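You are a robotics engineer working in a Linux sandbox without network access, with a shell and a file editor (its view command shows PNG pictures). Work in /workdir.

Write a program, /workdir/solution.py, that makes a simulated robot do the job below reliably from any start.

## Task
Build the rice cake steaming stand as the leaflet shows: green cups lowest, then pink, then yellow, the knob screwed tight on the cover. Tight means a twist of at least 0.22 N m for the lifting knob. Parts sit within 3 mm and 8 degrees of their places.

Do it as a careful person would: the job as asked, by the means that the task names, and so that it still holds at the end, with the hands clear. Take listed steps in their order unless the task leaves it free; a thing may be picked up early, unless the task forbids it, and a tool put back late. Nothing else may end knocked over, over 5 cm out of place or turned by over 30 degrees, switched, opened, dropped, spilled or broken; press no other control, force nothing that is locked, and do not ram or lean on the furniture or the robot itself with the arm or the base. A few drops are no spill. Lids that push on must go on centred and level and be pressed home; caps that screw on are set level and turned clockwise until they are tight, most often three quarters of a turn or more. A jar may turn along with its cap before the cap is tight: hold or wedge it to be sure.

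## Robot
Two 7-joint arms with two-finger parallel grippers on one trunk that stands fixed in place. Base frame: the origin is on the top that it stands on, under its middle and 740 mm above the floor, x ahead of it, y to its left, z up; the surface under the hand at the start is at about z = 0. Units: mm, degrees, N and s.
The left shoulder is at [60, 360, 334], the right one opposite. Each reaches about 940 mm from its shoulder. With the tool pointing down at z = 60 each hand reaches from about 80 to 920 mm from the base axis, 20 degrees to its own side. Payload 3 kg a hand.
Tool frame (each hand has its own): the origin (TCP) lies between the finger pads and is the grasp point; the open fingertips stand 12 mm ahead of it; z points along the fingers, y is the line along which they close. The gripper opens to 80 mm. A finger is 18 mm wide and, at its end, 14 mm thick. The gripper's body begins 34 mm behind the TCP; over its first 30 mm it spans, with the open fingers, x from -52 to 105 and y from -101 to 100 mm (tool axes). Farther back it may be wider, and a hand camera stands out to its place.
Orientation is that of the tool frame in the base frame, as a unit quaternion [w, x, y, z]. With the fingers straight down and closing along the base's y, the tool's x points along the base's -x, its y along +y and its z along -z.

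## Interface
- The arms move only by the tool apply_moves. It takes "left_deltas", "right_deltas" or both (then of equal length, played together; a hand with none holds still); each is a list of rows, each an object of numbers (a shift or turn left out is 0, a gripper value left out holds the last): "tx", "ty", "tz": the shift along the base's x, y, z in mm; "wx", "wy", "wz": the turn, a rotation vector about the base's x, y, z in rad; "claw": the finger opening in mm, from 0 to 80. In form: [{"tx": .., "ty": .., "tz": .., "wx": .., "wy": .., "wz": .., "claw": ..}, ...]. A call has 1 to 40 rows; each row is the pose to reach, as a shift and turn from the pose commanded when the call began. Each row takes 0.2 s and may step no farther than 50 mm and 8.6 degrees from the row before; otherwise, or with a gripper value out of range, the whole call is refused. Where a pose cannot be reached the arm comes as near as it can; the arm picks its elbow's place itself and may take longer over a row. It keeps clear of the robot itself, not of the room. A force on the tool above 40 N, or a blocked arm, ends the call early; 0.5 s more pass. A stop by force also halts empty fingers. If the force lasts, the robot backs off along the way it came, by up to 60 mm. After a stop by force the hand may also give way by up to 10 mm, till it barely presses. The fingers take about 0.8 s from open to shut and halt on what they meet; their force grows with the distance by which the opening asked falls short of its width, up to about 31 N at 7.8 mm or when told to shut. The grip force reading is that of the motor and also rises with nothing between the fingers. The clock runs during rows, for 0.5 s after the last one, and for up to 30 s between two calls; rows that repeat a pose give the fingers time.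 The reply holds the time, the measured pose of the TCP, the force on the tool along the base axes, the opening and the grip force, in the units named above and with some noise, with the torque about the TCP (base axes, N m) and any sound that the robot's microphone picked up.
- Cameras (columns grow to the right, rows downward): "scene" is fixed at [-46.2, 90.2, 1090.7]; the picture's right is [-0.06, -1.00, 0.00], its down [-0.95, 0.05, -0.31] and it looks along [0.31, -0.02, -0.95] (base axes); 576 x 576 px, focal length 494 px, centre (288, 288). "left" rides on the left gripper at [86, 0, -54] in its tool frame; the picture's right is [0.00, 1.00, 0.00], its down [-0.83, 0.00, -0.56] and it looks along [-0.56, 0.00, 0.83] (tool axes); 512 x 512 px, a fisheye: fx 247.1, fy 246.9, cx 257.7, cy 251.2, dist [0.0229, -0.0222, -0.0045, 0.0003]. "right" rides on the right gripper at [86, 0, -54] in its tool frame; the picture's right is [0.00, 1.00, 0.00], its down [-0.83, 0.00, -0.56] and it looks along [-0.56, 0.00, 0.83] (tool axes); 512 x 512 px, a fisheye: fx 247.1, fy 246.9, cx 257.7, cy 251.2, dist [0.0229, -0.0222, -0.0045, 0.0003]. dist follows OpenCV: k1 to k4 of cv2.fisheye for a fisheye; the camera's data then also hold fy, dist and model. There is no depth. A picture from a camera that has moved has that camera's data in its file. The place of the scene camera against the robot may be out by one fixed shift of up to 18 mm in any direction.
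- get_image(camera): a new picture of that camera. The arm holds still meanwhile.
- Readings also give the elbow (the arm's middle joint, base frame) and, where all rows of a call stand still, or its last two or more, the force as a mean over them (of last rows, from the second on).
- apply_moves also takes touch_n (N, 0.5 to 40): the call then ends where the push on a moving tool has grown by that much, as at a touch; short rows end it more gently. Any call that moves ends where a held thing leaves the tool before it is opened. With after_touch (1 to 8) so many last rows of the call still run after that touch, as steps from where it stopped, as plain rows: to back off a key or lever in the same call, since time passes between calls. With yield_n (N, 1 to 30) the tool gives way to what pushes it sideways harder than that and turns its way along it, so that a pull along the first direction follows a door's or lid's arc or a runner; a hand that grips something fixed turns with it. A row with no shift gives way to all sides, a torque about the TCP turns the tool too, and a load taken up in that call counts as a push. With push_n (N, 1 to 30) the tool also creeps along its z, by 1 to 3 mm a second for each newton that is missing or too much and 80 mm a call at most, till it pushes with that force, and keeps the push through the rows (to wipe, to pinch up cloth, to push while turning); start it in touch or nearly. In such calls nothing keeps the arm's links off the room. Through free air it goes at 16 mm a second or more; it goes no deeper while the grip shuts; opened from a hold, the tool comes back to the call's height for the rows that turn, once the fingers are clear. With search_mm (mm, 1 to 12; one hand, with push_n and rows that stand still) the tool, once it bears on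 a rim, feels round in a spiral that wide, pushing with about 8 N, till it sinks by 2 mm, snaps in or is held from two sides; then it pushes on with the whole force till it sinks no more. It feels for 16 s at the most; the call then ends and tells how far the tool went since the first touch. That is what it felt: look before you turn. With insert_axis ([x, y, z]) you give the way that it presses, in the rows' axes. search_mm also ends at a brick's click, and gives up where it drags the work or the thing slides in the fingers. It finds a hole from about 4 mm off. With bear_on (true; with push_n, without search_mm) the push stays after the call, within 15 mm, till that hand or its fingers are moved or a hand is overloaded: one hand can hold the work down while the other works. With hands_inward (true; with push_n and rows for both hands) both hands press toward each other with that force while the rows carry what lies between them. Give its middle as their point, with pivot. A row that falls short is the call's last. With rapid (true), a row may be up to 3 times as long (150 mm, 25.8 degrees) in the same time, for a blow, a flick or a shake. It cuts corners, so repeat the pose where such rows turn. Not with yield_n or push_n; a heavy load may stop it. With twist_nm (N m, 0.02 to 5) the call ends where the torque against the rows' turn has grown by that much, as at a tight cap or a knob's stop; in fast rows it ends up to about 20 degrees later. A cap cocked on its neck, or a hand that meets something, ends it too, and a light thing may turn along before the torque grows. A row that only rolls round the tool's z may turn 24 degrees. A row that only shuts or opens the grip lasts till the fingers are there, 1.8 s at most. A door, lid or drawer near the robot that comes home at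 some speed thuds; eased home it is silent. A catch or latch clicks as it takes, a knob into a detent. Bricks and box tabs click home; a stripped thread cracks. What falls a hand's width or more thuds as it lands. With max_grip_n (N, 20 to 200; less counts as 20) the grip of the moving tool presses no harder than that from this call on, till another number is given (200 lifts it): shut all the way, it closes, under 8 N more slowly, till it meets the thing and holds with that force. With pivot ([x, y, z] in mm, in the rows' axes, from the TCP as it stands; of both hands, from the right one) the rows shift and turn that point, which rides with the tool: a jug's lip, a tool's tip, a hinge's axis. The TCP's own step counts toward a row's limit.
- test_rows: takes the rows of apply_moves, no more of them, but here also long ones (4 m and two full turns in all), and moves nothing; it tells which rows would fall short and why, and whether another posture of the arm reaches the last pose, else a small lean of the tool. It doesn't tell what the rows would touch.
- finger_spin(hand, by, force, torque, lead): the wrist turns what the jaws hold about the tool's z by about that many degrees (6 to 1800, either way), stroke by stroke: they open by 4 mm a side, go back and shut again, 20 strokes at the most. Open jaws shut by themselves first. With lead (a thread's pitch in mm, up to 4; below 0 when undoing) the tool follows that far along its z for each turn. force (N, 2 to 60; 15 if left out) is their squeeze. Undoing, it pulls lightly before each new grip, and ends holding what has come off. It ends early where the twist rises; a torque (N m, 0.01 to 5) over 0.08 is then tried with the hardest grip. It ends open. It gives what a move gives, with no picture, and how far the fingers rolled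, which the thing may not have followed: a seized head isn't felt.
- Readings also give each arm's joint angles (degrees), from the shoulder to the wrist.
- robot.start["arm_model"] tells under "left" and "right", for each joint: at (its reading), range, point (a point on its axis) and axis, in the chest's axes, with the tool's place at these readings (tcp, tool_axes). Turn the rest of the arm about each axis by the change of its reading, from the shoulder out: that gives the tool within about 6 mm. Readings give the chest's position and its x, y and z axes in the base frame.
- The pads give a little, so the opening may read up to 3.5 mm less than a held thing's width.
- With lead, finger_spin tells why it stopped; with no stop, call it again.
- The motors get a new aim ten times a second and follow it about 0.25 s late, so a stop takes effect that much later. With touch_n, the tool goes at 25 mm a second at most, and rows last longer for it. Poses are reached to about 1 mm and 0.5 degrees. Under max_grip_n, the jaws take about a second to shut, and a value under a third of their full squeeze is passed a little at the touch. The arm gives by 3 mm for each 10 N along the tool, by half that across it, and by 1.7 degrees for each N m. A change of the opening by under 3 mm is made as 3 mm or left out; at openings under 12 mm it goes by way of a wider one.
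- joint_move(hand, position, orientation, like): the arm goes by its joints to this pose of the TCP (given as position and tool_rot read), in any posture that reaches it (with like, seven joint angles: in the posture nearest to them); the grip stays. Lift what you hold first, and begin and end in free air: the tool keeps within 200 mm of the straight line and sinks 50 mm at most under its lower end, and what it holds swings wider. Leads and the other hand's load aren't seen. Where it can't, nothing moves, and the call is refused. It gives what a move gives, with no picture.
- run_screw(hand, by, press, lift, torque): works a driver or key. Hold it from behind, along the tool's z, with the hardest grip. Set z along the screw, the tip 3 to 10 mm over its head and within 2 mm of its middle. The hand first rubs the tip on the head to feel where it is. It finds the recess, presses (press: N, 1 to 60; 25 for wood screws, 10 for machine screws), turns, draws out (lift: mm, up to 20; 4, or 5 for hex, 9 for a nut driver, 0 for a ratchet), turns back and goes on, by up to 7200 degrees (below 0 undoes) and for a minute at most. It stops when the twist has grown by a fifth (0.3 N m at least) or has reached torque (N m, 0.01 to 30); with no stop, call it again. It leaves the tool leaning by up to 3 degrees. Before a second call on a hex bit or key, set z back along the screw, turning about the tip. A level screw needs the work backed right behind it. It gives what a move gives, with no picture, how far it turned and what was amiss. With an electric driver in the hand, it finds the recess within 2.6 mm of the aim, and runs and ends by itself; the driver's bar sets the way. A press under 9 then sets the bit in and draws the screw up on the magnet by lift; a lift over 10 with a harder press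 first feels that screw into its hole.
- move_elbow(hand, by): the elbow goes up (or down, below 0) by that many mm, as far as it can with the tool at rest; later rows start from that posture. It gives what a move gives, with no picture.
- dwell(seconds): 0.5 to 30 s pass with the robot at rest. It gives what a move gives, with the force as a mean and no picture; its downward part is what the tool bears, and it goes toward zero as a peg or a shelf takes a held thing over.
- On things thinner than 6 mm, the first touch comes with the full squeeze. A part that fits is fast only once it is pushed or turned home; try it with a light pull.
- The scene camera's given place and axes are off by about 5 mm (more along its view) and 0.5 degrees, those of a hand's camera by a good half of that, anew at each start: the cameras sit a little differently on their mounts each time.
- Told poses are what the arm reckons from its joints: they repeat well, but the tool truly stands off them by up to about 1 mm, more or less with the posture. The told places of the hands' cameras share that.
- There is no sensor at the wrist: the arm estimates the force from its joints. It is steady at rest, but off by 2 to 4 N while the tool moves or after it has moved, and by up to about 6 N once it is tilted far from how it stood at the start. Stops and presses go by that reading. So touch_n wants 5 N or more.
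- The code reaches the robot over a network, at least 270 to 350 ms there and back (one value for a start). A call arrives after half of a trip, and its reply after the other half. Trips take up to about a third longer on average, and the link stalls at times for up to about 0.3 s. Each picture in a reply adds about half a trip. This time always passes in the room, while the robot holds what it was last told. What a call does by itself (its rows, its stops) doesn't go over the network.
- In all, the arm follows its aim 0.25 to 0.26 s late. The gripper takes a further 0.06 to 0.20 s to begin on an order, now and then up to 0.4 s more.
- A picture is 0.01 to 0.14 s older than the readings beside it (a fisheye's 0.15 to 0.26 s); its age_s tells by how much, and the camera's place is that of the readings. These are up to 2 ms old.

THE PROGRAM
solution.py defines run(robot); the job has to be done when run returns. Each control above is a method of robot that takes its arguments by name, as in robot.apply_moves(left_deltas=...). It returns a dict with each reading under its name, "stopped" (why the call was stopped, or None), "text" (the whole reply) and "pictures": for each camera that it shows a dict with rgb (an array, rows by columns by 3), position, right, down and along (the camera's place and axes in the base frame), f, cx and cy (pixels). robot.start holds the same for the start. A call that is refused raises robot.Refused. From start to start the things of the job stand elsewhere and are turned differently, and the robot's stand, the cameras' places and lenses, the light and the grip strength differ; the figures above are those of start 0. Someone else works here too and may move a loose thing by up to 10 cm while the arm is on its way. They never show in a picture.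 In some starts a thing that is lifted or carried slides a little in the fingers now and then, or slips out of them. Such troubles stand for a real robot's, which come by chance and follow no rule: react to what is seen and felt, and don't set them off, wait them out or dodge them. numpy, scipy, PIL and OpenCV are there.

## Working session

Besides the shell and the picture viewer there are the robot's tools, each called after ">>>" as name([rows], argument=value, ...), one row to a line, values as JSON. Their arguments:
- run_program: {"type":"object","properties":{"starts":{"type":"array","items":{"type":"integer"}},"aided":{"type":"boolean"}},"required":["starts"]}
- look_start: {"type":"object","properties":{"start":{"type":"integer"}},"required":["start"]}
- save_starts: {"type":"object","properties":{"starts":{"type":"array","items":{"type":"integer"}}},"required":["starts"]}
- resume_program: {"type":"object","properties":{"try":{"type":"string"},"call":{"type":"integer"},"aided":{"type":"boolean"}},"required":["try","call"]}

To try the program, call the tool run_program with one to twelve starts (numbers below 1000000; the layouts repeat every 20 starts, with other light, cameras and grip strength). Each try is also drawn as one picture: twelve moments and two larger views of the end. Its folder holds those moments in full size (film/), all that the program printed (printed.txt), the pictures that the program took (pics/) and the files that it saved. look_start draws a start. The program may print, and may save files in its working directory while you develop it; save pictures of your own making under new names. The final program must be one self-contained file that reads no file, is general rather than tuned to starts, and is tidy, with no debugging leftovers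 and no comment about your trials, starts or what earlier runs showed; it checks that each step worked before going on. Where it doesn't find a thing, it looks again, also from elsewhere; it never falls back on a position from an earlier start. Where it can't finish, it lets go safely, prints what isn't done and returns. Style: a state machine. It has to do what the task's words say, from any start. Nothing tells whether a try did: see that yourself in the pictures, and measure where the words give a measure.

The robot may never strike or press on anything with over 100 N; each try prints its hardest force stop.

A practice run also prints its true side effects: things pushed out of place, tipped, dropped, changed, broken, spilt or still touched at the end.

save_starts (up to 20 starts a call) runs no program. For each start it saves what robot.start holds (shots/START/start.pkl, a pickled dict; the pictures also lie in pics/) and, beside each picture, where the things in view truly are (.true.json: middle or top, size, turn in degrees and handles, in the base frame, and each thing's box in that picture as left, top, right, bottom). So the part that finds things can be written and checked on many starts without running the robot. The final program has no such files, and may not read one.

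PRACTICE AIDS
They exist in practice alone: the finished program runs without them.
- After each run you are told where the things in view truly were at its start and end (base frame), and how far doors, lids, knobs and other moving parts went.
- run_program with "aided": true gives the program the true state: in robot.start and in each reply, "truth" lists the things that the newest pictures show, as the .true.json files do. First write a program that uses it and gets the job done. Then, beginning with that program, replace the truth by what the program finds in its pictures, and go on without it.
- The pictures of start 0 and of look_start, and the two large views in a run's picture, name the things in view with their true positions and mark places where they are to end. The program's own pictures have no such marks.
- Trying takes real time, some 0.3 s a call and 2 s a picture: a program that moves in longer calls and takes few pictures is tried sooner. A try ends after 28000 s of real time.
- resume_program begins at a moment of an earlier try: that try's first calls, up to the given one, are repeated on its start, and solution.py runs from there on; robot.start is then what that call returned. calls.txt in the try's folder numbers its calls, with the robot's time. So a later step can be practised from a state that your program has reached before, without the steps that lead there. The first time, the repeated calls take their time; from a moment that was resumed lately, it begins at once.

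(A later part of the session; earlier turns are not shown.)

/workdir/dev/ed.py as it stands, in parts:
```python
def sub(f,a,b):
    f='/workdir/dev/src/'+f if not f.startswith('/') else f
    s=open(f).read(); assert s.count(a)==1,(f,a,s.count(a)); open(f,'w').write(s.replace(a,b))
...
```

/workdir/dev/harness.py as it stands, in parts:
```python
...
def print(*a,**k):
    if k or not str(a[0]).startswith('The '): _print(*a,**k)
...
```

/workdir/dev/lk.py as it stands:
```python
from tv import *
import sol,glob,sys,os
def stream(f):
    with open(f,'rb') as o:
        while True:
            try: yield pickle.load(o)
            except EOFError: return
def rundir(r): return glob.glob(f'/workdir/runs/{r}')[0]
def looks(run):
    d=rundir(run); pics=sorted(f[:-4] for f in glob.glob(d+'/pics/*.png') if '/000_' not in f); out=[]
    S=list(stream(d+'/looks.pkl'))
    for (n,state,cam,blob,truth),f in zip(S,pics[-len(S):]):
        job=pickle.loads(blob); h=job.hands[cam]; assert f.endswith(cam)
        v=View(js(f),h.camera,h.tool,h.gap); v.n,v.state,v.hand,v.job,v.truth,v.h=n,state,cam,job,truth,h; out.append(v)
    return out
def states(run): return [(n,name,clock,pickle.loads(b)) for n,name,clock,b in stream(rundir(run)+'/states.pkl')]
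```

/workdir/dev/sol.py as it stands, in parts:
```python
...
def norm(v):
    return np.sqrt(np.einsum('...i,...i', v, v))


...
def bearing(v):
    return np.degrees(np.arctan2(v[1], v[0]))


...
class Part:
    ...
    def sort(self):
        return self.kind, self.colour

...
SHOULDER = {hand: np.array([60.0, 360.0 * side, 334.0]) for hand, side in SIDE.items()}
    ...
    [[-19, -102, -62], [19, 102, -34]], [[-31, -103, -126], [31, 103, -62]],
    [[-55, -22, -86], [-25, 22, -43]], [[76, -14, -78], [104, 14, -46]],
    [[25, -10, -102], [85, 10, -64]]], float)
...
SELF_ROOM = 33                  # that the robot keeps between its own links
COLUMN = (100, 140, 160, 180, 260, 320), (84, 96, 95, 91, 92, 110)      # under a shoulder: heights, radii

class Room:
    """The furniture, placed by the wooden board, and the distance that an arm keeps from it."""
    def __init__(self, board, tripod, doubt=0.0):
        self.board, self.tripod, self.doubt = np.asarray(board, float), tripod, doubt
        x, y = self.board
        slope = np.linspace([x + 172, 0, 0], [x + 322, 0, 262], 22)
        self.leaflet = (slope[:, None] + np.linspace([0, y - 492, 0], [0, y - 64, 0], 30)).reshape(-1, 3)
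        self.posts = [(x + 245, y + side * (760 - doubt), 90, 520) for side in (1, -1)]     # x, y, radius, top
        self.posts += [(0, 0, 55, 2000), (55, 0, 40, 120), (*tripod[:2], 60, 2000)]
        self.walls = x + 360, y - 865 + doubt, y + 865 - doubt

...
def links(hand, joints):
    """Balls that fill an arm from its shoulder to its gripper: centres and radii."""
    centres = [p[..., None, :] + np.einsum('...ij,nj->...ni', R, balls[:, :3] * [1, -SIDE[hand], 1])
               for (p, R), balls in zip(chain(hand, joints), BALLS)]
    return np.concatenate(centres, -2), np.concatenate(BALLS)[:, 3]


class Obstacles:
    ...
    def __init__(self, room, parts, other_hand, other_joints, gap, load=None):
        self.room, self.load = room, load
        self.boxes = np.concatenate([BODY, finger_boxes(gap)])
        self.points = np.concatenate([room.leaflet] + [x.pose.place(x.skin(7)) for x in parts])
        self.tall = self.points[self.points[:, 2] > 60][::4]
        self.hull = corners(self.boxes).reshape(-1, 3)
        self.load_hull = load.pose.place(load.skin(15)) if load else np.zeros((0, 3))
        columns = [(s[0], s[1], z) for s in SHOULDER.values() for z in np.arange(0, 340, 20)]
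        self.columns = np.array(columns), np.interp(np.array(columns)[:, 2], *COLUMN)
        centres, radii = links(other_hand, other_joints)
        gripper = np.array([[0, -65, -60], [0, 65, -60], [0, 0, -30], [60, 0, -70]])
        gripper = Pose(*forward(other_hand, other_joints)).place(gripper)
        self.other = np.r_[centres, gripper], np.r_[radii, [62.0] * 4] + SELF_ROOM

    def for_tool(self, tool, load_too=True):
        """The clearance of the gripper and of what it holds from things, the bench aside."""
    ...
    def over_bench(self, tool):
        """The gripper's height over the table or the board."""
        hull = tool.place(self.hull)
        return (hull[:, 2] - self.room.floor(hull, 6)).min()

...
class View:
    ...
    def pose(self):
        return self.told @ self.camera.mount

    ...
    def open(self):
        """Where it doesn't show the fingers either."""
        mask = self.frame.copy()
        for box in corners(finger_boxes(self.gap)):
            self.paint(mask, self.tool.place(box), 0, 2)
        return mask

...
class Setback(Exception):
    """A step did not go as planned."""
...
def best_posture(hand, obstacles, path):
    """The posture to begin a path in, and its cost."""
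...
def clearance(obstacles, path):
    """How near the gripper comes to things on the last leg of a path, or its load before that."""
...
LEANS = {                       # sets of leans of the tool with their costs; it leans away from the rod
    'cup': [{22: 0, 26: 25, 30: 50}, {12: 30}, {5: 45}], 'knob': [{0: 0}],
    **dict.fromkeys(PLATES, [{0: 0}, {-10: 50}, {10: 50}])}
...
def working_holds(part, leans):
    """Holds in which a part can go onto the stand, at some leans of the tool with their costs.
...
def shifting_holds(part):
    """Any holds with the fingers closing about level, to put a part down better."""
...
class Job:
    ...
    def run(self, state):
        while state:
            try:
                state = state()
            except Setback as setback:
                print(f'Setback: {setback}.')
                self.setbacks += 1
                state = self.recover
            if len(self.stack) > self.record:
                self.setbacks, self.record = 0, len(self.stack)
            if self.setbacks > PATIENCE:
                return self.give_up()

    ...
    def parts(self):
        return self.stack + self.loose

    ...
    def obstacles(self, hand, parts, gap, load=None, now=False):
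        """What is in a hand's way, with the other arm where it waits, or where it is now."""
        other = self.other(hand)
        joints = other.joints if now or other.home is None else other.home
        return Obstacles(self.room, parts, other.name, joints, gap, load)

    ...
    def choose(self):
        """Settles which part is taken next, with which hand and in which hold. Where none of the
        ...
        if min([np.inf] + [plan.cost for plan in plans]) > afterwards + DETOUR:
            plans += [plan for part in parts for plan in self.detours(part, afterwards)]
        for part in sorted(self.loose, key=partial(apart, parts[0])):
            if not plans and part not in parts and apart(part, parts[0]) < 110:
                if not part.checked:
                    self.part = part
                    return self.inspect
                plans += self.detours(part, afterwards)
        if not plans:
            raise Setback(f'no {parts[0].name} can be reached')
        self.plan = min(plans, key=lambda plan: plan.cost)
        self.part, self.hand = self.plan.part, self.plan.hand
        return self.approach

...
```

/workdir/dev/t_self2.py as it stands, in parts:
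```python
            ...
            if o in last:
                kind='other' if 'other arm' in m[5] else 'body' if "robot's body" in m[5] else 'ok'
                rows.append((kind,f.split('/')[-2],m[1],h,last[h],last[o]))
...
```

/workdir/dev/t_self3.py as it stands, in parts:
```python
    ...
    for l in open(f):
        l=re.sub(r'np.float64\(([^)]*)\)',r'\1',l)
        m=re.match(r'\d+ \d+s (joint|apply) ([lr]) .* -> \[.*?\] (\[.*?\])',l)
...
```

>>> run_program(starts=[20,21,22,23,24,25,26,27,28,29], aided=false)

```text
start 20: the program ran to its end; ended at 882 s after 476 calls; force stops 0; side effects: none; picture: runs/031_start20/film.png
truly, at the start (base frame, mm): steaming tier middle [237.0, 472.0, 36.0], turned 118.0 degrees; green cake cup middle [378.0, -92.0, 29.0], turned -105.0 degrees; green cake cup middle [300.0, -92.0, 29.0], turned -91.0 degrees; green cake cup middle [373.0, -264.0, 29.0], turned -146.0 degrees; green cake cup middle [300.0, -22.0, 29.0], turned -12.0 degrees; steaming tier middle [514.0, 481.0, 36.0], turned 32.0 degrees; pink cake cup middle [455.0, -35.0, 29.0], turned -90.0 degrees; pink cake cup middle [474.0, -97.0, 29.0], turned 84.0 degrees; pink cake cup middle [459.0, -344.0, 15.0], turned 64.0 degrees; steaming tier middle [295.0, 268.0, 36.0], turned -90.0 degrees; yellow cake cup middle [222.0, -109.0, 29.0], turned 70.0 degrees; yellow cake cup middle [465.0, -223.0, 29.0], turned -60.0 degrees; yellow cake cup middle [381.0, -20.0, 29.0], turned 43.0 degrees; yellow cake cup middle [370.0, -191.0, 29.0], turned -90.0 degrees; drip cover middle [552.0, 220.0, 23.0], turned -30.0 degrees; lifting knob middle [475.0, 52.0, 28.0], turned -32.0 degrees
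truly, at the end (base frame, mm): steaming tier middle [306.0, 100.0, 146.0], turned -1.0 degrees; green cake cup middle [271.0, 66.0, 42.0], turned 167.0 degrees; green cake cup middle [340.0, 133.0, 42.0], turned -16.0 degrees; green cake cup middle [339.0, 66.0, 42.0], turned -143.0 degrees; steaming tier middle [306.0, 100.0, 102.0], turned -1.0 degrees; pink cake cup middle [340.0, 66.0, 86.0], turned -131.0 degrees; pink cake cup middle [340.0, 132.0, 86.0], turned 84.0 degrees; pink cake cup middle [272.0, 66.0, 86.0], turned -1.0 degrees; steaming tier middle [306.0, 100.0, 58.0], turned -91.0 degrees; yellow cake cup middle [340.0, 64.0, 130.0], turned 103.0 degrees; yellow cake cup middle [272.0, 66.0, 130.0], turned 123.0 degrees; drip cover middle [306.0, 99.0, 179.0], turned 0.0 degrees; lifting knob middle [306.0, 100.0, 203.0], turned 135.0 degrees; snake plant middle [610.0, -640.0, 250.0], turned -60.0 degrees
Setback: the tier did not go over the rod.
Setback: the left hand fell short.
calls 474 clock 882.1 real 1722 cpu 57 step 18

start 21: the program ran to its end; ended at 1222 s after 636 calls; force stops 0; side effects: none; picture: runs/031_start21/film.png
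truly, at the start (base frame, mm): steaming tier middle [251.0, 447.0, 36.0], turned 29.0 degrees; green cake cup middle [505.0, -399.0, 15.0], turned -160.0 degrees; green cake cup middle [323.0, -135.0, 29.0], turned 143.0 degrees; green cake cup middle [496.0, -257.0, 29.0], turned -154.0 degrees; green cake cup middle [233.0, -354.0, 29.0], turned -146.0 degrees; steaming tier middle [495.0, 458.0, 36.0], turned 155.0 degrees; pink cake cup middle [430.0, -55.0, 29.0], turned -16.0 degrees; pink cake cup middle [188.0, -104.0, 15.0], turned -15.0 degrees; pink cake cup middle [373.0, -412.0, 15.0], turned -173.0 degrees; pink cake cup middle [455.0, -163.0, 29.0], turned -90.0 degrees; steaming tier middle [295.0, 218.0, 36.0], turned -90.0 degrees; yellow cake cup middle [245.0, -271.0, 29.0], turned -165.0 degrees; yellow cake cup middle [385.0, -298.0, 29.0], turned -46.0 degrees; yellow cake cup middle [503.0, -73.0, 29.0], turned -101.0 degrees; yellow cake cup middle [346.0, -224.0, 29.0], turned -73.0 degrees; drip cover middle [494.0, 221.0, 25.0], turned -113.0 degrees
truly, at the end (base frame, mm): steaming tier middle [307.0, 47.0, 146.0], turned 177.0 degrees; green cake cup middle [344.0, 78.0, 42.0], turned 18.0 degrees; steaming tier middle [307.0, 46.0, 102.0], turned 88.0 degrees; pink cake cup middle [342.0, 78.0, 86.0], turned 8.0 degrees; pink cake cup middle [272.0, 12.0, 86.0], turned -27.0 degrees; steaming tier middle [307.0, 46.0, 58.0], turned -93.0 degrees; yellow cake cup middle [271.0, 14.0, 130.0], turned -164.0 degrees; yellow cake cup middle [274.0, 81.0, 130.0], turned 168.0 degrees; yellow cake cup middle [343.0, 78.0, 130.0], turned -71.0 degrees; drip cover middle [307.0, 47.0, 179.0], turned -91.0 degrees; lifting knob middle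 [307.0, 47.0, 203.0], turned 6.0 degrees; snake plant middle [610.0, -690.0, 250.0], turned -60.0 degrees
Setback: something slipped out of the right hand.
Setback: the right hand fell short.
Setback: something slipped out of the left hand.
Setback: the cover did not go over the rod.
calls 635 clock 1221.8 real 2097 cpu 94 step 18

start 22: the program ran to its end; ended at 917 s after 492 calls; force stops 0; side effects: none; picture: runs/031_start22/film.png
truly, at the start (base frame, mm): steaming tier middle [243.0, 320.0, 36.0], turned 79.0 degrees; green cake cup middle [391.0, -211.0, 29.0], turned 97.0 degrees; green cake cup middle [191.0, -107.0, 15.0], turned -162.0 degrees; green cake cup middle [459.0, -487.0, 16.0], turned 7.0 degrees; green cake cup middle [209.0, -480.0, 16.0], turned -69.0 degrees; steaming tier middle [533.0, 352.0, 36.0], turned 126.0 degrees; pink cake cup middle [510.0, -292.0, 29.0], turned 11.0 degrees; pink cake cup middle [266.0, -194.0, 29.0], turned 144.0 degrees; pink cake cup middle [362.0, -446.0, 29.0], turned 51.0 degrees; pink cake cup middle [454.0, -119.0, 29.0], turned -163.0 degrees; steaming tier middle [295.0, 118.0, 36.0], turned -90.0 degrees; yellow cake cup middle [293.0, -278.0, 29.0], turned -147.0 degrees; yellow cake cup middle [460.0, -395.0, 29.0], turned -75.0 degrees; yellow cake cup middle [442.0, -327.0, 29.0], turned -67.0 degrees; yellow cake cup middle [341.0, -355.0, 29.0], turned -159.0 degrees; drip cover middle [504.0, 116.0, 25.0], turned 89.0 degrees
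truly, at the end (base frame, mm): steaming tier middle [305.0, -50.0, 146.0], turned 89.0 degrees; green cake cup middle [270.0, -16.0, 42.0], turned -54.0 degrees; steaming tier middle [305.0, -50.0, 102.0], turned 89.0 degrees; pink cake cup middle [272.0, -16.0, 86.0], turned -60.0 degrees; steaming tier middle [305.0, -50.0, 58.0], turned -88.0 degrees; yellow cake cup middle [271.0, -83.0, 130.0], turned 65.0 degrees; yellow cake cup middle [340.0, -16.0, 130.0], turned 39.0 degrees; yellow cake cup middle [339.0, -85.0, 130.0], turned -62.0 degrees; yellow cake cup middle [271.0, -15.0, 130.0], turned -122.0 degrees; drip cover middle [305.0, -50.0, 179.0], turned 89.0 degrees; lifting knob middle [305.0, -50.0, 203.0], turned 128.0 degrees
Setback: the pink cup is not where it was.
calls 492 clock 917.3 real 1766 cpu 70 step 18

start 23: the program ran to its end; ended at 1029 s after 540 calls; force stops 0; side effects: none; picture: runs/031_start23/film.png
truly, at the start (base frame, mm): steaming tier middle [279.0, 385.0, 36.0], turned -176.0 degrees; green cake cup middle [370.0, -163.0, 29.0], turned -90.0 degrees; green cake cup middle [232.0, -67.0, 29.0], turned -88.0 degrees; green cake cup middle [509.0, -251.0, 29.0], turned 90.0 degrees; green cake cup middle [197.0, -279.0, 16.0], turned 41.0 degrees; steaming tier middle [464.0, 348.0, 36.0], turned 84.0 degrees; pink cake cup middle [455.0, -85.0, 29.0], turned -90.0 degrees; pink cake cup middle [198.0, -186.0, 16.0], turned 170.0 degrees; pink cake cup middle [409.0, -403.0, 15.0], turned -84.0 degrees; pink cake cup middle [431.0, -163.0, 29.0], turned -94.0 degrees; steaming tier middle [295.0, 218.0, 36.0], turned -90.0 degrees; yellow cake cup middle [200.0, -354.0, 19.0], turned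 -17.0 degrees; yellow cake cup middle [479.0, -308.0, 29.0], turned -173.0 degrees; yellow cake cup middle [370.0, -85.0, 29.0], turned -90.0 degrees; yellow cake cup middle [372.0, -278.0, 29.0], turned 71.0 degrees; drip cover middle [503.0, 174.0, 25.0], turned 6.0 degrees
truly, at the end (base frame, mm): steaming tier middle [308.0, 52.0, 146.0], turned 81.0 degrees; green cake cup middle [345.0, 80.0, 42.0], turned -25.0 degrees; green cake cup middle [269.0, 24.0, 42.0], turned 86.0 degrees; green cake cup middle [335.0, 13.0, 42.0], turned -86.0 degrees; steaming tier middle [308.0, 51.0, 102.0], turned -10.0 degrees; pink cake cup middle [335.0, 13.0, 86.0], turned 115.0 degrees; pink cake cup middle [268.0, 23.0, 86.0], turned -180.0 degrees; pink cake cup middle [346.0, 79.0, 86.0], turned -108.0 degrees; steaming tier middle [307.0, 52.0, 58.0], turned -99.0 degrees; yellow cake cup middle [335.0, 13.0, 130.0], turned -145.0 degrees; yellow cake cup middle [269.0, 25.0, 130.0], turned 152.0 degrees; drip cover middle [307.0, 52.0, 179.0], turned -10.0 degrees; lifting knob middle [307.0, 52.0, 203.0], turned 31.0 degrees; snake plant middle [610.0, -690.0, 250.0], turned -60.0 degrees
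Setback: something slipped out of the right hand.
Setback: the cover did not go over the rod.
calls 539 clock 1029.3 real 1930 cpu 69 step 18

start 24: the program ran to its end; ended at 1197 s after 591 calls; force stops 0; side effects: none; picture: runs/031_start24/film.png
truly, at the start (base frame, mm): steaming tier middle [250.0, 441.0, 36.0], turned -49.0 degrees; green cake cup middle [392.0, -146.0, 29.0], turned -123.0 degrees; green cake cup middle [193.0, -58.0, 19.0], turned -48.0 degrees; green cake cup middle [503.0, -387.0, 16.0], turned 82.0 degrees; green cake cup middle [197.0, -272.0, 16.0], turned -109.0 degrees; steaming tier middle [544.0, 407.0, 35.0], turned 13.0 degrees; pink cake cup middle [395.0, -389.0, 16.0], turned -165.0 degrees; pink cake cup middle [273.0, -288.0, 29.0], turned 11.0 degrees; pink cake cup middle [390.0, -68.0, 29.0], turned 174.0 degrees; pink cake cup middle [455.0, -163.0, 29.0], turned -90.0 degrees; steaming tier middle [223.0, 202.0, 36.0], turned 3.0 degrees; yellow cake cup middle [235.0, -388.0, 19.0], turned 105.0 degrees; yellow cake cup middle [455.0, -319.0, 29.0], turned -90.0 degrees; yellow cake cup middle [514.0, -129.0, 29.0], turned 91.0 degrees; yellow cake cup middle [370.0, -241.0, 29.0], turned -90.0 degrees; drip cover middle [492.0, 189.0, 25.0], turned 173.0 degrees
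truly, at the end (base frame, mm): steaming tier middle [306.0, 50.0, 146.0], turned 90.0 degrees; green cake cup middle [339.0, 17.0, 42.0], turned -59.0 degrees; green cake cup middle [271.0, 18.0, 42.0], turned 91.0 degrees; green cake cup middle [341.0, 83.0, 42.0], turned -103.0 degrees; steaming tier middle [305.0, 50.0, 102.0], turned 0.0 degrees; pink cake cup middle [338.0, 16.0, 86.0], turned -141.0 degrees; pink cake cup middle [272.0, 15.0, 86.0], turned -122.0 degrees; pink cake cup middle [340.0, 83.0, 86.0], turned -103.0 degrees; steaming tier middle [305.0, 50.0, 58.0], turned -1.0 degrees; yellow cake cup middle [235.0, -388.0, 19.0], turned 105.0 degrees; yellow cake cup middle [272.0, 16.0, 130.0], turned -166.0 degrees; yellow cake cup middle [271.0, 84.0, 130.0], turned 102.0 degrees; yellow cake cup middle [340.0, 84.0, 130.0], turned -165.0 degrees; drip cover middle [492.0, 189.0, 25.0], turned 173.0 degrees; lifting knob middle [501.0, 29.0, 28.0], turned -47.0 degrees; snake plant middle [610.0, -690.0, 250.0], turned -60.0 degrees
Setback: the pink cup is not where it was.
Setback: no yellow cup can be reached.
Setback: no yellow cup can be reached.
Setback: no yellow cup can be reached.
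Setback: no yellow cup can be reached.
Setback: no yellow cup can be reached.
Setback: no yellow cup can be reached.
Setback: no yellow cup can be reached.
Setback: no yellow cup can be reached.
Setback: no yellow cup can be reached.
Setback: no yellow cup can be reached.
Not done: yellow cup, cover, knob, tightening the knob
calls 590 clock 1197.0 real 1517 cpu 115 step 15

start 25: the program ran to its end; ended at 1221 s after 601 calls; force stops 0; side effects: none; picture: runs/031_start25/film.png
truly, at the start (base frame, mm): steaming tier middle [210.0, 239.0, 35.0], turned -155.0 degrees; green cake cup middle [350.0, -276.0, 29.0], turned 5.0 degrees; green cake cup middle [198.0, -173.0, 16.0], turned 45.0 degrees; green cake cup middle [356.0, -606.0, 15.0], turned -70.0 degrees; green cake cup middle [182.0, -275.0, 21.0], turned 88.0 degrees; steaming tier middle [453.0, 280.0, 35.0], turned -87.0 degrees; pink cake cup middle [455.0, -285.0, 29.0], turned -90.0 degrees; pink cake cup middle [294.0, -507.0, 29.0], turned 141.0 degrees; pink cake cup middle [415.0, -370.0, 29.0], turned 85.0 degrees; pink cake cup middle [499.0, -357.0, 29.0], turned 46.0 degrees; steaming tier middle [265.0, 34.0, 36.0], turned 179.0 degrees; yellow cake cup middle [192.0, -490.0, 19.0], turned 141.0 degrees; yellow cake cup middle [494.0, -454.0, 29.0], turned -154.0 degrees; yellow cake cup middle [471.0, -561.0, 29.0], turned -115.0 degrees; yellow cake cup middle [347.0, -426.0, 29.0], turned -10.0 degrees; drip cover middle [527.0, 27.0, 25.0], turned 180.0 degrees
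truly, at the end (base frame, mm): steaming tier middle [306.0, -152.0, 146.0], turned 178.0 degrees; green cake cup middle [274.0, -116.0, 42.0], turned 119.0 degrees; steaming tier middle [306.0, -152.0, 102.0], turned 178.0 degrees; pink cake cup middle [274.0, -116.0, 86.0], turned 100.0 degrees; steaming tier middle [306.0, -152.0, 58.0], turned 89.0 degrees; yellow cake cup middle [274.0, -117.0, 130.0], turned -122.0 degrees; drip cover middle [306.0, -152.0, 179.0], turned 179.0 degrees; lifting knob middle [306.0, -152.0, 203.0], turned 104.0 degrees
Setback: the green cup is not where it was.
calls 601 clock 1221.1 real 2012 cpu 104 step 18

start 26: the program ran to its end; ended at 1130 s after 589 calls; force stops 0; side effects: none; picture: runs/031_start26/film.png
truly, at the start (base frame, mm): steaming tier middle [278.0, 452.0, 36.0], turned 86.0 degrees; green cake cup middle [475.0, 37.0, 29.0], turned 161.0 degrees; green cake cup middle [198.0, 19.0, 16.0], turned -124.0 degrees; green cake cup middle [502.0, -194.0, 29.0], turned -169.0 degrees; green cake cup middle [219.0, -257.0, 29.0], turned 101.0 degrees; steaming tier middle [528.0, 458.0, 36.0], turned 107.0 degrees; pink cake cup middle [434.0, -52.0, 29.0], turned -178.0 degrees; pink cake cup middle [307.0, -169.0, 29.0], turned 78.0 degrees; pink cake cup middle [370.0, -269.0, 29.0], turned -90.0 degrees; pink cake cup middle [404.0, -367.0, 15.0], turned -122.0 degrees; steaming tier middle [218.0, 270.0, 36.0], turned -99.0 degrees; yellow cake cup middle [238.0, -53.0, 29.0], turned 2.0 degrees; yellow cake cup middle [502.0, -309.0, 29.0], turned 30.0 degrees; yellow cake cup middle [350.0, -35.0, 29.0], turned 150.0 degrees; yellow cake cup middle [370.0, -191.0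, 29.0], turned -90.0 degrees; drip cover middle [496.0, 273.0, 25.0], turned 178.0 degrees
truly, at the end (base frame, mm): steaming tier middle [305.0, 101.0, 146.0], turned -94.0 degrees; steaming tier middle [305.0, 101.0, 58.0], turned 88.0 degrees; steaming tier middle [305.0, 101.0, 102.0], turned 176.0 degrees; yellow cake cup middle [269.0, 69.0, 130.0], turned 70.0 degrees; drip cover middle [305.0, 102.0, 179.0], turned 177.0 degrees; lifting knob middle [305.0, 102.0, 203.0], turned 125.0 degrees; snake plant middle [610.0, -640.0, 250.0], turned -60.0 degrees
Setback: no knob is in sight.
calls 588 clock 1129.6 real 1952 cpu 75 step 18

start 27: the program ran to its end; ended at 1249 s after 638 calls; force stops 0; side effects: none; picture: runs/031_start27/film.png
truly, at the start (base frame, mm): steaming tier middle [204.0, 608.0, 34.0], turned -116.0 degrees; green cake cup middle [429.0, 26.0, 29.0], turned 47.0 degrees; green cake cup middle [187.0, 179.0, 15.0], turned 155.0 degrees; green cake cup middle [370.0, -185.0, 19.0], turned 120.0 degrees; green cake cup middle [283.0, -189.0, 20.0], turned -180.0 degrees; steaming tier middle [529.0, 596.0, 36.0], turned -12.0 degrees; pink cake cup middle [373.0, 134.0, 29.0], turned 37.0 degrees; pink cake cup middle [198.0, -150.0, 16.0], turned -156.0 degrees; pink cake cup middle [474.0, -197.0, 15.0], turned 10.0 degrees; pink cake cup middle [460.0, 96.0, 29.0], turned 86.0 degrees; steaming tier middle [295.0, 418.0, 36.0], turned -90.0 degrees; yellow cake cup middle [232.0, 28.0, 29.0], turned -96.0 degrees; yellow cake cup middle [435.0, -60.0, 29.0], turned -104.0 degrees; yellow cake cup middle [457.0, 187.0, 29.0], turned 56.0 degrees; yellow cake cup middle [370.0, -41.0, 29.0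], turned -90.0 degrees; drip cover middle [457.0, 418.0, 25.0], turned -90.0 degrees
truly, at the end (base frame, mm): steaming tier middle [306.0, 250.0, 102.0], turned 179.0 degrees; green cake cup middle [271.0, 217.0, 42.0], turned -112.0 degrees; green cake cup middle [338.0, 216.0, 42.0], turned -21.0 degrees; steaming tier middle [306.0, 250.0, 58.0], turned -91.0 degrees; pink cake cup middle [339.0, 216.0, 86.0], turned 145.0 degrees; pink cake cup middle [272.0, 216.0, 86.0], turned 9.0 degrees; steaming tier middle [306.0, 250.0, 146.0], turned 89.0 degrees; yellow cake cup middle [272.0, 217.0, 130.0], turned 146.0 degrees; yellow cake cup middle [339.0, 217.0, 130.0], turned -117.0 degrees; drip cover middle [306.0, 251.0, 179.0], turned 178.0 degrees; lifting knob middle [306.0, 251.0, 203.0], turned 76.0 degrees; snake plant middle [610.0, -490.0, 250.0], turned -60.0 degrees
Setback: the tier did not go over the rod.
Setback: the knob is not where it was.
Setback: no knob is in sight.
calls 637 clock 1248.9 real 2145 cpu 100 step 18

start 28: the program ran to its end; ended at 887 s after 473 calls; force stops 0; side effects: none; picture: runs/031_start28/film.png
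truly, at the start (base frame, mm): steaming tier middle [295.0, 287.0, 36.0], turned -90.0 degrees; green cake cup middle [467.0, -507.0, 15.0], turned -29.0 degrees; green cake cup middle [228.0, -176.0, 29.0], turned 12.0 degrees; green cake cup middle [455.0, -341.0, 29.0], turned -90.0 degrees; green cake cup middle [308.0, -400.0, 29.0], turned -123.0 degrees; steaming tier middle [546.0, 272.0, 34.0], turned 171.0 degrees; pink cake cup middle [464.0, -163.0, 29.0], turned -45.0 degrees; pink cake cup middle [192.0, -400.0, 15.0], turned -17.0 degrees; pink cake cup middle [380.0, -458.0, 29.0], turned 38.0 degrees; pink cake cup middle [488.0, -255.0, 29.0], turned -122.0 degrees; steaming tier middle [295.0, 118.0, 36.0], turned -90.0 degrees; yellow cake cup middle [250.0, -330.0, 29.0], turned 108.0 degrees; yellow cake cup middle [389.0, -378.0, 29.0], turned 36.0 degrees; yellow cake cup middle [348.0, -208.0, 29.0], turned -179.0 degrees; yellow cake cup middle [386.0, -289.0, 29.0], turned 96.0 degrees; drip cover middle [517.0, 90.0, 25.0], turned -86.0 degrees
truly, at the end (base frame, mm): steaming tier middle [306.0, -48.0, 146.0], turned 179.0 degrees; steaming tier middle [306.0, -49.0, 102.0], turned 95.0 degrees; steaming tier middle [306.0, -49.0, 58.0], turned -91.0 degrees; drip cover middle [306.0, -48.0, 179.0], turned -91.0 degrees; lifting knob middle [306.0, -49.0, 203.0], turned -82.0 degrees; glazed planter middle [620.0, 700.0, 85.0], turned -90.0 degrees
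calls 473 clock 886.6 real 1733 cpu 55 step 18

start 29: the program ran to its end; ended at 1088 s after 558 calls; force stops 0; side effects: none; picture: runs/031_start29/film.png
truly, at the start (base frame, mm): steaming tier middle [233.0, 343.0, 36.0], turned 70.0 degrees; green cake cup middle [396.0, -493.0, 15.0], turned -50.0 degrees; green cake cup middle [199.0, -189.0, 19.0], turned -112.0 degrees; green cake cup middle [462.0, -307.0, 29.0], turned 127.0 degrees; green cake cup middle [223.0, -433.0, 29.0], turned -25.0 degrees; steaming tier middle [457.0, 287.0, 36.0], turned -90.0 degrees; pink cake cup middle [485.0, -163.0, 29.0], turned 57.0 degrees; pink cake cup middle [196.0, -265.0, 19.0], turned -6.0 degrees; pink cake cup middle [370.0, -419.0, 29.0], turned -90.0 degrees; pink cake cup middle [383.0, -252.0, 29.0], turned -20.0 degrees; steaming tier middle [295.0, 118.0, 36.0], turned -90.0 degrees; yellow cake cup middle [304.0, -277.0, 29.0], turned 159.0 degrees; yellow cake cup middle [487.0, -462.0, 29.0], turned 167.0 degrees; yellow cake cup middle [387.0, -154.0, 29.0], turned -99.0 degrees; yellow cake cup middle [385.0, -329.0, 29.0], turned 57.0 degrees; drip cover middle [551.0, 69.0, 23.0], turned -30.0 degrees
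truly, at the end (base frame, mm): steaming tier middle [304.0, -50.0, 146.0], turned 90.0 degrees; green cake cup middle [271.0, -16.0, 42.0], turned 154.0 degrees; steaming tier middle [305.0, -50.0, 102.0], turned -90.0 degrees; pink cake cup middle [271.0, -16.0, 86.0], turned -14.0 degrees; steaming tier middle [304.0, -50.0, 58.0], turned -92.0 degrees; yellow cake cup middle [338.0, -84.0, 130.0], turned 74.0 degrees; yellow cake cup middle [338.0, -17.0, 130.0], turned 90.0 degrees; yellow cake cup middle [269.0, -85.0, 130.0], turned 176.0 degrees; yellow cake cup middle [270.0, -16.0, 130.0], turned 110.0 degrees; drip cover middle [304.0, -51.0, 179.0], turned 0.0 degrees; lifting knob middle [305.0, -50.0, 203.0], turned -167.0 degrees
Setback: the pink cup is not where it was.
calls 558 clock 1088.1 real 1928 cpu 79 step 18
```

```bash
cd /workdir/dev; W=400 ./lg 031_start24 | grep -A3 "^--- inspect" | grep "yellow" | cut -c1-100; cat > /tmp/t.py <<'E'
import sys; sys.path.insert(0,'/workdir/dev')
from lk import *
import sol
S=[x for x in states('031_start24') if x[1]=='choose']
n,name,clock,job=S[-1]
job=pickle.loads(job) if isinstance(job,bytes) else job
for p in job.loose: print(p.name,np.round(p.pose.p,1),round(p.pose.tilt,1),round(bearing(p.pose.axis)),p.checked)
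part=[p for p in job.loose if p.kind=='cup'][0]
others=[o for o in job.parts if o is not part]
for hand in job.hands.values():
    ob=job.obstacles(hand,others,56)
    for nm,H in (('shift',list(shifting_holds(part))),('work',[h for L in LEANS['cup'] for h in working_holds(part,L)])):
        r=sorted(((clearance(ob,h.path),i) for i,h in enumerate(H)),reverse=True)
        print(hand.name,nm,len(H))
        for g,i in r[:5]:
            h=H[i]; t=h.path[-1]
            print('   gap %.1f cost %.0f'%(g,h.cost),'tool %.1f bench %.1f above %.1f'%(ob.for_tool(t,False),ob.over_bench(t),ob.for_tool(h.path[0])),np.round(t.p),np.round(t.axis,2),np.round(t.R[:,0],2),round(best_posture(hand,ob,h.path)[1],0))
E
python3 /tmp/t.py 2>&1 | tail -30
```

```text
cover [491.9 188.2  14. ] 0.0 0 True
yellow cup [ 234.2 -376.2    9.2] 52.9 -94 True
knob [500.4  28.4  14. ] 0.0 0 False
left shift 420
   gap -0.3 cost 192 tool 1.2 bench -0.1 above -10.3 [ 234. -393.   25.] [-0.13  0.4  -0.91] [0.33 0.88 0.34] inf
   gap -0.3 cost 192 tool 1.2 bench -0.1 above -10.3 [ 234. -393.   25.] [-0.13  0.4  -0.91] [-0.33 -0.88 -0.34] inf
   gap -0.5 cost 228 tool -0.5 bench 5.2 above -10.3 [ 231. -393.   31.] [ 0.11  0.67 -0.74] [-0.25  0.73  0.63] inf
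   gap -0.7 cost 120 tool -0.7 bench 4.8 above -11.8 [ 233. -393.   25.] [ 0.06  0.76 -0.64] [-0.11  0.65  0.76] inf
   gap -1.0 cost 695 tool 0.7 bench -0.2 above -7.4 [ 234. -393.   25.] [-0.32 -0.32 -0.89] [ 0.15  0.91 -0.38] 166.0
left work 30
   gap -0.5 cost 53 tool -0.5 bench 4.3 above -11.7 [ 233. -398.   26.] [ 0.09  0.65 -0.75] [-0.13  0.76  0.64] inf
   gap -0.6 cost 94 tool -0.6 bench 7.4 above -11.4 [ 232. -400.   28.] [ 0.04  0.74 -0.67] [0.21 0.65 0.73] inf
   gap -0.6 cost 77 tool -0.6 bench 12.3 above -12.7 [ 232. -400.   28.] [ 0.06  0.74 -0.67] [0.03 0.67 0.74] inf
   gap -1.3 cost 64 tool -1.3 bench 5.5 above -12.5 [ 233. -398.   26.] [ 0.04  0.74 -0.67] [0.21 0.65 0.73] inf
   gap -1.8 cost 47 tool -1.8 bench 10.5 above -13.8 [ 233. -398.   26.] [ 0.06  0.74 -0.67] [0.03 0.67 0.74] inf
right shift 420
   gap -0.3 cost 192 tool 1.2 bench -0.1 above -10.3 [ 234. -393.   25.] [-0.13  0.4  -0.91] [0.33 0.88 0.34] 663.0
   gap -0.3 cost 192 tool 1.2 bench -0.1 above -10.3 [ 234. -393.   25.] [-0.13  0.4  -0.91] [-0.33 -0.88 -0.34] 653.0
   gap -0.5 cost 228 tool -0.5 bench 5.2 above -10.3 [ 231. -393.   31.] [ 0.11  0.67 -0.74] [-0.25  0.73  0.63] inf
   gap -0.7 cost 120 tool -0.7 bench 4.8 above -11.8 [ 233. -393.   25.] [ 0.06  0.76 -0.64] [-0.11  0.65  0.76] 409.0
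   gap -1.0 cost 695 tool 0.7 bench -0.2 above -7.4 [ 234. -393.   25.] [-0.32 -0.32 -0.89] [ 0.15  0.91 -0.38] inf
right work 30
   gap -0.5 cost 53 tool -0.5 bench 4.3 above -11.7 [ 233. -398.   26.] [ 0.09  0.65 -0.75] [-0.13  0.76  0.64] inf
   gap -0.6 cost 94 tool -0.6 bench 7.4 above -11.4 [ 232. -400.   28.] [ 0.04  0.74 -0.67] [0.21 0.65 0.73] 392.0
   gap -0.6 cost 77 tool -0.6 bench 12.3 above -12.7 [ 232. -400.   28.] [ 0.06  0.74 -0.67] [0.03 0.67 0.74] 407.0
   gap -1.3 cost 64 tool -1.3 bench 5.5 above -12.5 [ 233. -398.   26.] [ 0.04  0.74 -0.67] [0.21 0.65 0.73] 396.0
   gap -1.8 cost 47 tool -1.8 bench 10.5 above -13.8 [ 233. -398.   26.] [ 0.06  0.74 -0.67] [0.03 0.67 0.74] 411.0
```

```bash
cd /workdir/dev; for s in 20 21 23 27; do ./lg 031_start$s | grep -B7 "setback.*rod" | grep -v "^---\|look" | sed -E "s/stopped in row ([0-9]+) \(\w+ hand\): the force on the tool changed.*/STOP\1/; s/'//g; s/\[[-0-9]+,[-0-9]+,[-0-9]+,[-0-9]+,[-0-9]+,[-0-9]+,[-0-9]+\]//; s/ g [0-9.]+//; s/ T .*STOP/ STOP/" | cut -c1-160;  ./lg 031_start$s | grep -A30 "setback.*rod" | grep -m1 "load " | cut -c1-160; done
```

```text
    load tier [0.2,0.4,36.7] t179.7 y-10.3 rod base [305.1,100.4,14.0] t0.0 y-0.1 top base [305.1,100.4,14.0] t0.0 y-0.1
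58 110s apply r {tx: -31.94,ty: -84.16,tz: 0.73,wz: 0.01} -> [304.9,100.1,250.2]  F [-0.8,0.6,-3.7] T 0.1
59 111s apply r {tx: 0.76,ty: 0.54,tz: -11.97} -> [305.7,100.8,237.8]  F [-1.2,1.6,0.0] T 0.14
60 113s apply r {tx: -0.04,ty: -0.16,tz: -9.57} -> [305.7,101.4,228.2]  F [-0.4,1.4,-0.9] T 0.04
61 114s apply r {tx: -0.04,ty: -0.76,tz: -13.97} -> [305.7,100.8,221.4]  F [-1.4,0.9,-4.2] STOP5
!!! setback the tier did not go over the rod
    load tier [0.3,0.1,35.7] t179.7 y-35.2 rod base [305.2,100.2,14.0] t0.0 y-0.2 top base [305.2,100.2,14.0] t0.0 y-0.2
    load cover [0.3,0.3,18.3] t179.7 y2.7 rod base [304.7,50.4,14.0] t0.0 y-2.0 top tier [303.9,50.0,124.6] t0.3 y-1.7
525 982s apply r {tx: -22.73,ty: -87.61,tz: -0.51,wz: -0.02} -> [304.7,50.3,231.7]  F [-0.7,2.4,-3.2] T -0.07
526 983s apply r {tx: 0.27,ty: 0.29,tz: -11.91} -> [305.0,50.8,219.7]  F [1.0,0.7,-2.8] T 0.04
527 984s apply r {tx: -0.03,ty: -0.21,tz: -9.91,wz: 0.01} -> [305.1,51.0,209.9]  F [0.5,1.8,-1.7] T 0.02
528 986s apply r {tx: -0.13,ty: -0.41,tz: -14.11,wx: -0.01} -> [305.1,50.9,204.1]  F [0.0,1.6,-3.7] STOP5
!!! setback the cover did not go over the rod
    load cover [1.3,0.4,18.7] t179.4 y-7.2 rod base [304.8,50.4,14.0] t0.0 y-1.1 top tier [303.9,49.9,124.6] t0.3 y-1.7
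    load cover [0.5,-0.2,17.6] t180.0 y24.6 rod base [304.8,50.3,14.0] t0.0 y-0.3 top tier [305.2,50.8,124.9] t0.1 y-0.5
391 710s apply r {tx: -59.08,ty: -71.34,tz: -0.56,wz: -0.08} -> [305.3,50.2,230.9]  F [0.9,0.2,-1.0] T -0.07
392 710s apply r {tx: -0.38,ty: 0.66,tz: -11.76} -> [304.8,51.1,219.9]  F [-0.1,0.4,-0.7] T 0.06
393 712s apply r {tx: 0.12,ty: -0.24,tz: -10.76,wz: -0.01} -> [304.9,51.1,209.1]  F [-0.1,-0.9,0.8] T 0.01
394 714s apply r {tx: 0.02,ty: -0.24,tz: -13.96} -> [305.3,50.5,206.2]  F [1.1,0.5,-1.2] STOP4
!!! setback the cover did not go over the rod
    load cover [0.4,0.1,18.9] t179.5 y-23.9 rod base [304.9,50.7,14.0] t0.0 y-0.8 top tier [305.4,51.0,125.0] t0.1 y-0.5
    load tier [-6.3,0.2,35.9] t169.8 y-21.7 rod base [306.4,249.1,14.0] t0.0 y0.4 top tier [304.8,249.7,36.1] t0.2 y-0.9
174 344s apply l {tx: -84.98,ty: -31.08,tz: 0.49,wx: -0.01} -> [306.4,249.5,250.7]  F [0.7,0.7,-3.4] T -0.06
175 345s apply l {tx: 0.22,ty: -0.38,tz: -12.71} -> [306.8,249.0,237.9]  F [0.7,0.5,-2.6] T 0.12
176 346s apply l {tx: -0.18,ty: 0.12,tz: -9.91} -> [306.6,249.4,228.1]  F [1.3,-1.5,-2.1] T 0.24
177 348s apply l {tx: 0.02,ty: -0.28,tz: -14.11} -> [306.2,249.2,222.6]  F [2.3,-1.0,-2.1] STOP5
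!!! setback the tier did not go over the rod
    load tier [-5.6,0.1,36.0] t170.4 y-21.3 rod base [306.2,249.0,14.0] t0.0 y0.4 top tier [304.5,249.6,35.8] t0.3 y-0.9
```

```bash
cd /workdir/dev; cat > /tmp/t_body.py <<'E'
import re,glob,sys
sys.path.insert(0,'/workdir/dev')
from sol import *
room=Room((374,50),np.array([-46,90,1090]))
c=np.array([(s[0], s[1], z) for s in SHOULDER.values() for z in np.arange(0, 340, 20)]); r=np.interp(c[:,2],(100, 170, 260, 320), (84, 92, 92, 110))
out=[]
for f in sorted(glob.glob('/workdir/runs/0[123]*/log.txt')):
    for l in open(f):
        if '->' in l and (' apply ' in l or ' joint ' in l) and 'claw' not in l:
            l=re.sub(r'np.float64\(([^)]*)\)',r'\1',l)
            m=re.search(r' ([lr]) .*-> (\[[^\]]*\]) (\[[^\]]*\]) g ([0-9.]+)',l)
            if not m: continue
            h='left' if m[1]=='l' else 'right'; p=eval(m[2]); q=np.array(eval(m[3]),float)
            cen,rad=links(h,q); D=norm(cen[-5:,None,:]-c)-r; own=D.min(-1)-rad[-5:]
            bad="robot's body" in l
            if own.min()<50 or bad: out.append((own.min(),'FAIL' if bad else 'ok  ',f.split('/')[-2],l.split()[0],h[0],p,np.round(own).astype(int).tolist(),'z',round(cen[-5:][own.argmin(),2]),q[[2,4]].tolist()))
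out.sort()
for o in out[:22]+[o for o in out[22:] if o[1]=='FAIL']: print(*o[1:])
print(len(out))
E
python3 /tmp/t_body.py | cut -c1-150;  ./lg 031_start20 | grep -B1 "fell short" | cut -c1-400; ./lg 031_start21 | grep -B1 "fell short" | cut -c1-400;  ./lg 026_start4 | grep -A4 "mark.approach.*yellow cup .23" | cut -c1-150
```

```text
ok   024_start6 274 l [279.1, 452.0, 49.5] [-31, 36, 62, 68, 83] z 244 [-20.0, -76.0]
ok   031_start21 303 r [260.5, -390.6, 25.2] [-8, 62, 64, 69, 71] z 233 [-33.0, -94.0]
ok   031_start20 265 l [238.2, 473.2, 49.7] [-5, 60, 47, 51, 65] z 242 [-3.0, -106.0]
ok   031_start21 385 l [251.0, 446.8, 49.7] [-4, 60, 46, 51, 64] z 243 [-7.0, -106.0]
ok   024_start1 255 l [251.1, 447.3, 49.5] [-4, 60, 45, 50, 63] z 242 [-1.0, -107.0]
ok   024_start0 284 l [235.3, 471.8, 49.7] [-3, 60, 44, 48, 61] z 242 [-2.0, -108.0]
ok   024_start4 341 l [250.1, 441.7, 50.0] [-2, 60, 42, 47, 60] z 241 [9.0, -110.0]
ok   011_start19 334 r [269.6, -531.8, 155.2] [119, 45, 5, 12, 44] z 371 [3.0, 126.0]
ok   027_start18 274 l [251.1, 454.8, 49.6] [6, 66, 42, 49, 64] z 238 [28.0, -114.0]
ok   013_start15 152 l [272.6, -337.7, 97.9] [20, 78, 57, 52, 66] z 299 [30.0, -28.0]
ok   013_start3 151 l [196.9, -279.0, 102.1] [21, 80, 75, 60, 59] z 331 [32.0, -1.0]
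ok   013_start15 148 l [273.2, -337.8, 98.0] [22, 81, 60, 55, 70] z 298 [28.0, -26.0]
ok   013_start3 149 l [196.3, -279.1, 27.0] [25, 90, 80, 74, 60] z 265 [30.0, -4.0]
ok   027_start13 285 r [296.9, 388.0, 110.0] [26, 89, 81, 73, 81] z 311 [54.0, -51.0]
ok   013_start14 342 l [192.7, -333.4, 108.7] [26, 83, 80, 62, 56] z 329 [60.0, -33.0]
ok   013_start14 346 l [193.7, -332.8, 108.0] [26, 83, 80, 62, 56] z 329 [60.0, -33.0]
ok   027_start19 120 l [285.2, -418.4, 101.0] [27, 95, 103, 92, 97] z 293 [48.0, -36.0]
ok   013_start15 220 l [185.8, -359.9, 88.8] [28, 84, 80, 62, 53] z 305 [72.0, -47.0]
FAIL 013_start15 219 l [186.1, -359.9, 85.2] [28, 85, 80, 63, 51] z 297 [72.0, -47.0]
ok   013_start3 147 l [196.7, -278.3, 101.5] [29, 89, 87, 72, 70] z 331 [32.0, -1.0]
ok   027_start14 131 l [304.2, -437.7, 104.0] [29, 100, 126, 115, 119] z 293 [40.0, -21.0]
ok   027_start16 313 l [225.1, 535.8, 49.2] [29, 89, 66, 72, 91] z 237 [19.0, -112.0]
FAIL 013_start15 166 l [186.8, -359.2, 90.0] [34, 89, 75, 60, 53] z 295 [80.0, -61.0]
FAIL 027_start15 183 l [186.4, -356.7, 97.1] [39, 86, 65, 48, 40] z 278 [55.0, -34.0]
FAIL 027_start11 376 l [200.0, -365.3, 71.8] [42, 93, 66, 55, 46] z 254 [57.0, -44.0]
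FAIL 031_start21 273 r [261.0, -391.7, 75.8] [168, 103, 47, 46, 65] z 283 [66.0, 136.0]
FAIL 027_start15 217 r [186.4, -359.3, 46.6] [50, 83, 163, 130, 94] z 270 [63.0, -44.0]
FAIL 027_start15 267 l [187.1, -358.8, 46.3] [62, 118, 164, 132, 97] z 264 [44.0, 5.0]
FAIL 027_start15 242 r [186.8, -360.5, 47.1] [83, 66, 164, 132, 96] z 248 [2.0, -4.0]
FAIL 027_start15 157 l [187.6, -359.3, 46.2] [68, 123, 171, 139, 103] z 261 [41.0, 9.0]
284
268 476s apply l {'tx': 193.68,'ty': -11.93,'tz': 44.1,'wx': 0.11,'wy': -0.32,'wz': 0.78} -> [385.5,470.8,134.8] [-7,0,-17,150,-165,-9,-60] g 22.0 F [-2.0,0.6,-1.4] T -0.09 left hand out of reach,approached as 
!!! setback the left hand fell short
273 504s apply r {'tx': 0.36,'ty': 1.73,'tz': -76.8,'wx': 0.01,'wy': 0.02} -> [261.0,-391.7,75.8] [-60,14,66,163,136,-18,-137] g 56.3 F [-0.7,0.2,-1.1] T 0.05 right hand out of reach,approached as far as the ar
!!! setback the right hand fell shortsed: can't read /workdir/runs/026_start4/log.txt: No such file or directory
```

```bash
cd /workdir/dev; cat > /tmp/e.py <<'E'
from ed import *
sub('30_room.py',"COLUMN = (100, 140, 160, 180, 260, 320), (84, 96, 95, 91, 92, 110)      # under a shoulder: heights, radii","COLUMN = (100, 170, 260, 320), (84, 92, 92, 110)        # under a shoulder: heights and radii")
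sub('30_room.py',"np.interp(np.array(columns)[:, 2], *COLUMN)","np.interp(np.array(columns)[:, 2], *COLUMN) - room.leeway")
sub('30_room.py',"        self.walls = x + 360","        self.leeway = 0         # by which the columns are taken to be slimmer; the robot minds them itself\n        self.walls = x + 360")
sub('20_arm.py',"[[-55, -22, -86], [-25, 22, -43]], [[76, -14, -78], [104, 14, -46]]","[[-57, -22, -86], [-25, 22, -43]], [[76, -14, -78], [107, 14, -46]]")
sub('60_job.py',"""        if not plans:
            raise Setback(f'no {parts[0].name} can be reached')""","""        if not plans:
            self.room.leeway = min(self.room.leeway + 4, 16)
            raise Setback(f'no {parts[0].name} can be reached')""")
sub('60_job.py',"                self.setbacks, self.record = 0, len(self.stack)","                self.setbacks, self.room.leeway, self.record = 0, 0, len(self.stack)")
E
PYTHONPATH=. python3 /tmp/e.py; python3 build.py x harness.py; cat > /tmp/t.py <<'E'
import sys; sys.path.insert(0,'/workdir/dev')
from lk import *
import sol
S=[x for x in states('031_start24') if x[1]=='choose']
for k in (-1,-3,-5):
  n,name,clock,job=S[k]
  job=pickle.loads(job) if isinstance(job,bytes) else job
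  part=[p for p in job.loose if p.kind=='cup'][0]; print(np.round(part.pose.p,1),round(part.pose.tilt),round(bearing(part.pose.axis)))
  part.checked=True
  for lee in (0,4,8,12,16):
    job.room.leeway=lee; job.plan=None
    try:
        job.choose(); t=job.plan.reach.path[-1]
        print(lee,job.plan.hand.name,round(job.plan.cost),job.plan.direct,np.round(t.p),np.round(t.axis,2),np.round(t.R[:,0],2),np.round(job.plan.reach.joints))
    except Setback as e: print(lee,e)
E
python3 /tmp/t.py 2>&1 | tail -30 | cut -c1-200
```

```text
[ 234.2 -376.2    9.2] 53 -94
0 no yellow cup can be reached
4 right 716 True [ 233. -398.   26.] [ 0.07  0.74 -0.67] [-0.14  0.67  0.73] [-108.  -26.   75.  174.   63.   77.  -12.]
8 right 680 True [ 233. -398.   26.] [ 0.07  0.74 -0.67] [-0.14  0.67  0.73] [-108.  -26.   75.  174.   63.   77.  -12.]
12 right 659 True [ 233. -398.   26.] [ 0.06  0.74 -0.67] [0.03 0.67 0.74] [-107.  -25.   74.  174.   62.   75.   -1.]
16 right 633 True [ 233. -398.   26.] [ 0.06  0.74 -0.67] [0.03 0.67 0.74] [-107.  -25.   74.  174.   62.   75.   -1.]
[ 234.2 -377.4   10.1] 48 -98
0 no yellow cup can be reached
4 left 1386 False [ 234. -393.   33.] [-0.37 -0.42 -0.83] [-0.19 -0.84  0.51] [  26.   82.   70.   81.  -56.   43. -196.]
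8 right 869 False [ 231. -393.   27.] [ 0.1   0.76 -0.64] [-0.22  0.65  0.73] [-114.  -34.   82.  174.   69.   85.  -21.]
12 right 788 True [ 231. -400.   30.] [-0.06  0.33 -0.94] [0.31 0.9  0.3 ] [ -37.    9.   -4.  160. -152.  -29. -139.]
16 right 714 True [ 231. -398.   28.] [-0.06  0.33 -0.94] [0.31 0.9  0.3 ] [ -26.    9.  -14.  161. -149.  -29. -143.]
[ 234.2 -376.3    9.1] 53 -95
0 no yellow cup can be reached
4 right 661 True [ 232. -400.   28.] [ 0.08  0.74 -0.67] [-0.13  0.68  0.72] [-109.  -28.   75.  174.   64.   78.  -12.]
8 right 700 True [ 232. -398.   26.] [ 0.08  0.74 -0.67] [-0.13  0.68  0.72] [-110.  -30.   77.  174.   66.   80.  -13.]
12 right 676 True [ 232. -398.   26.] [ 0.06  0.74 -0.67] [0.04 0.67 0.74] [-108.  -26.   74.  174.   63.   76.   -1.]
16 right 648 True [ 232. -398.   26.] [ 0.06  0.74 -0.67] [0.04 0.67 0.74] [-108.  -26.   74.  174.   63.   76.   -1.]
```

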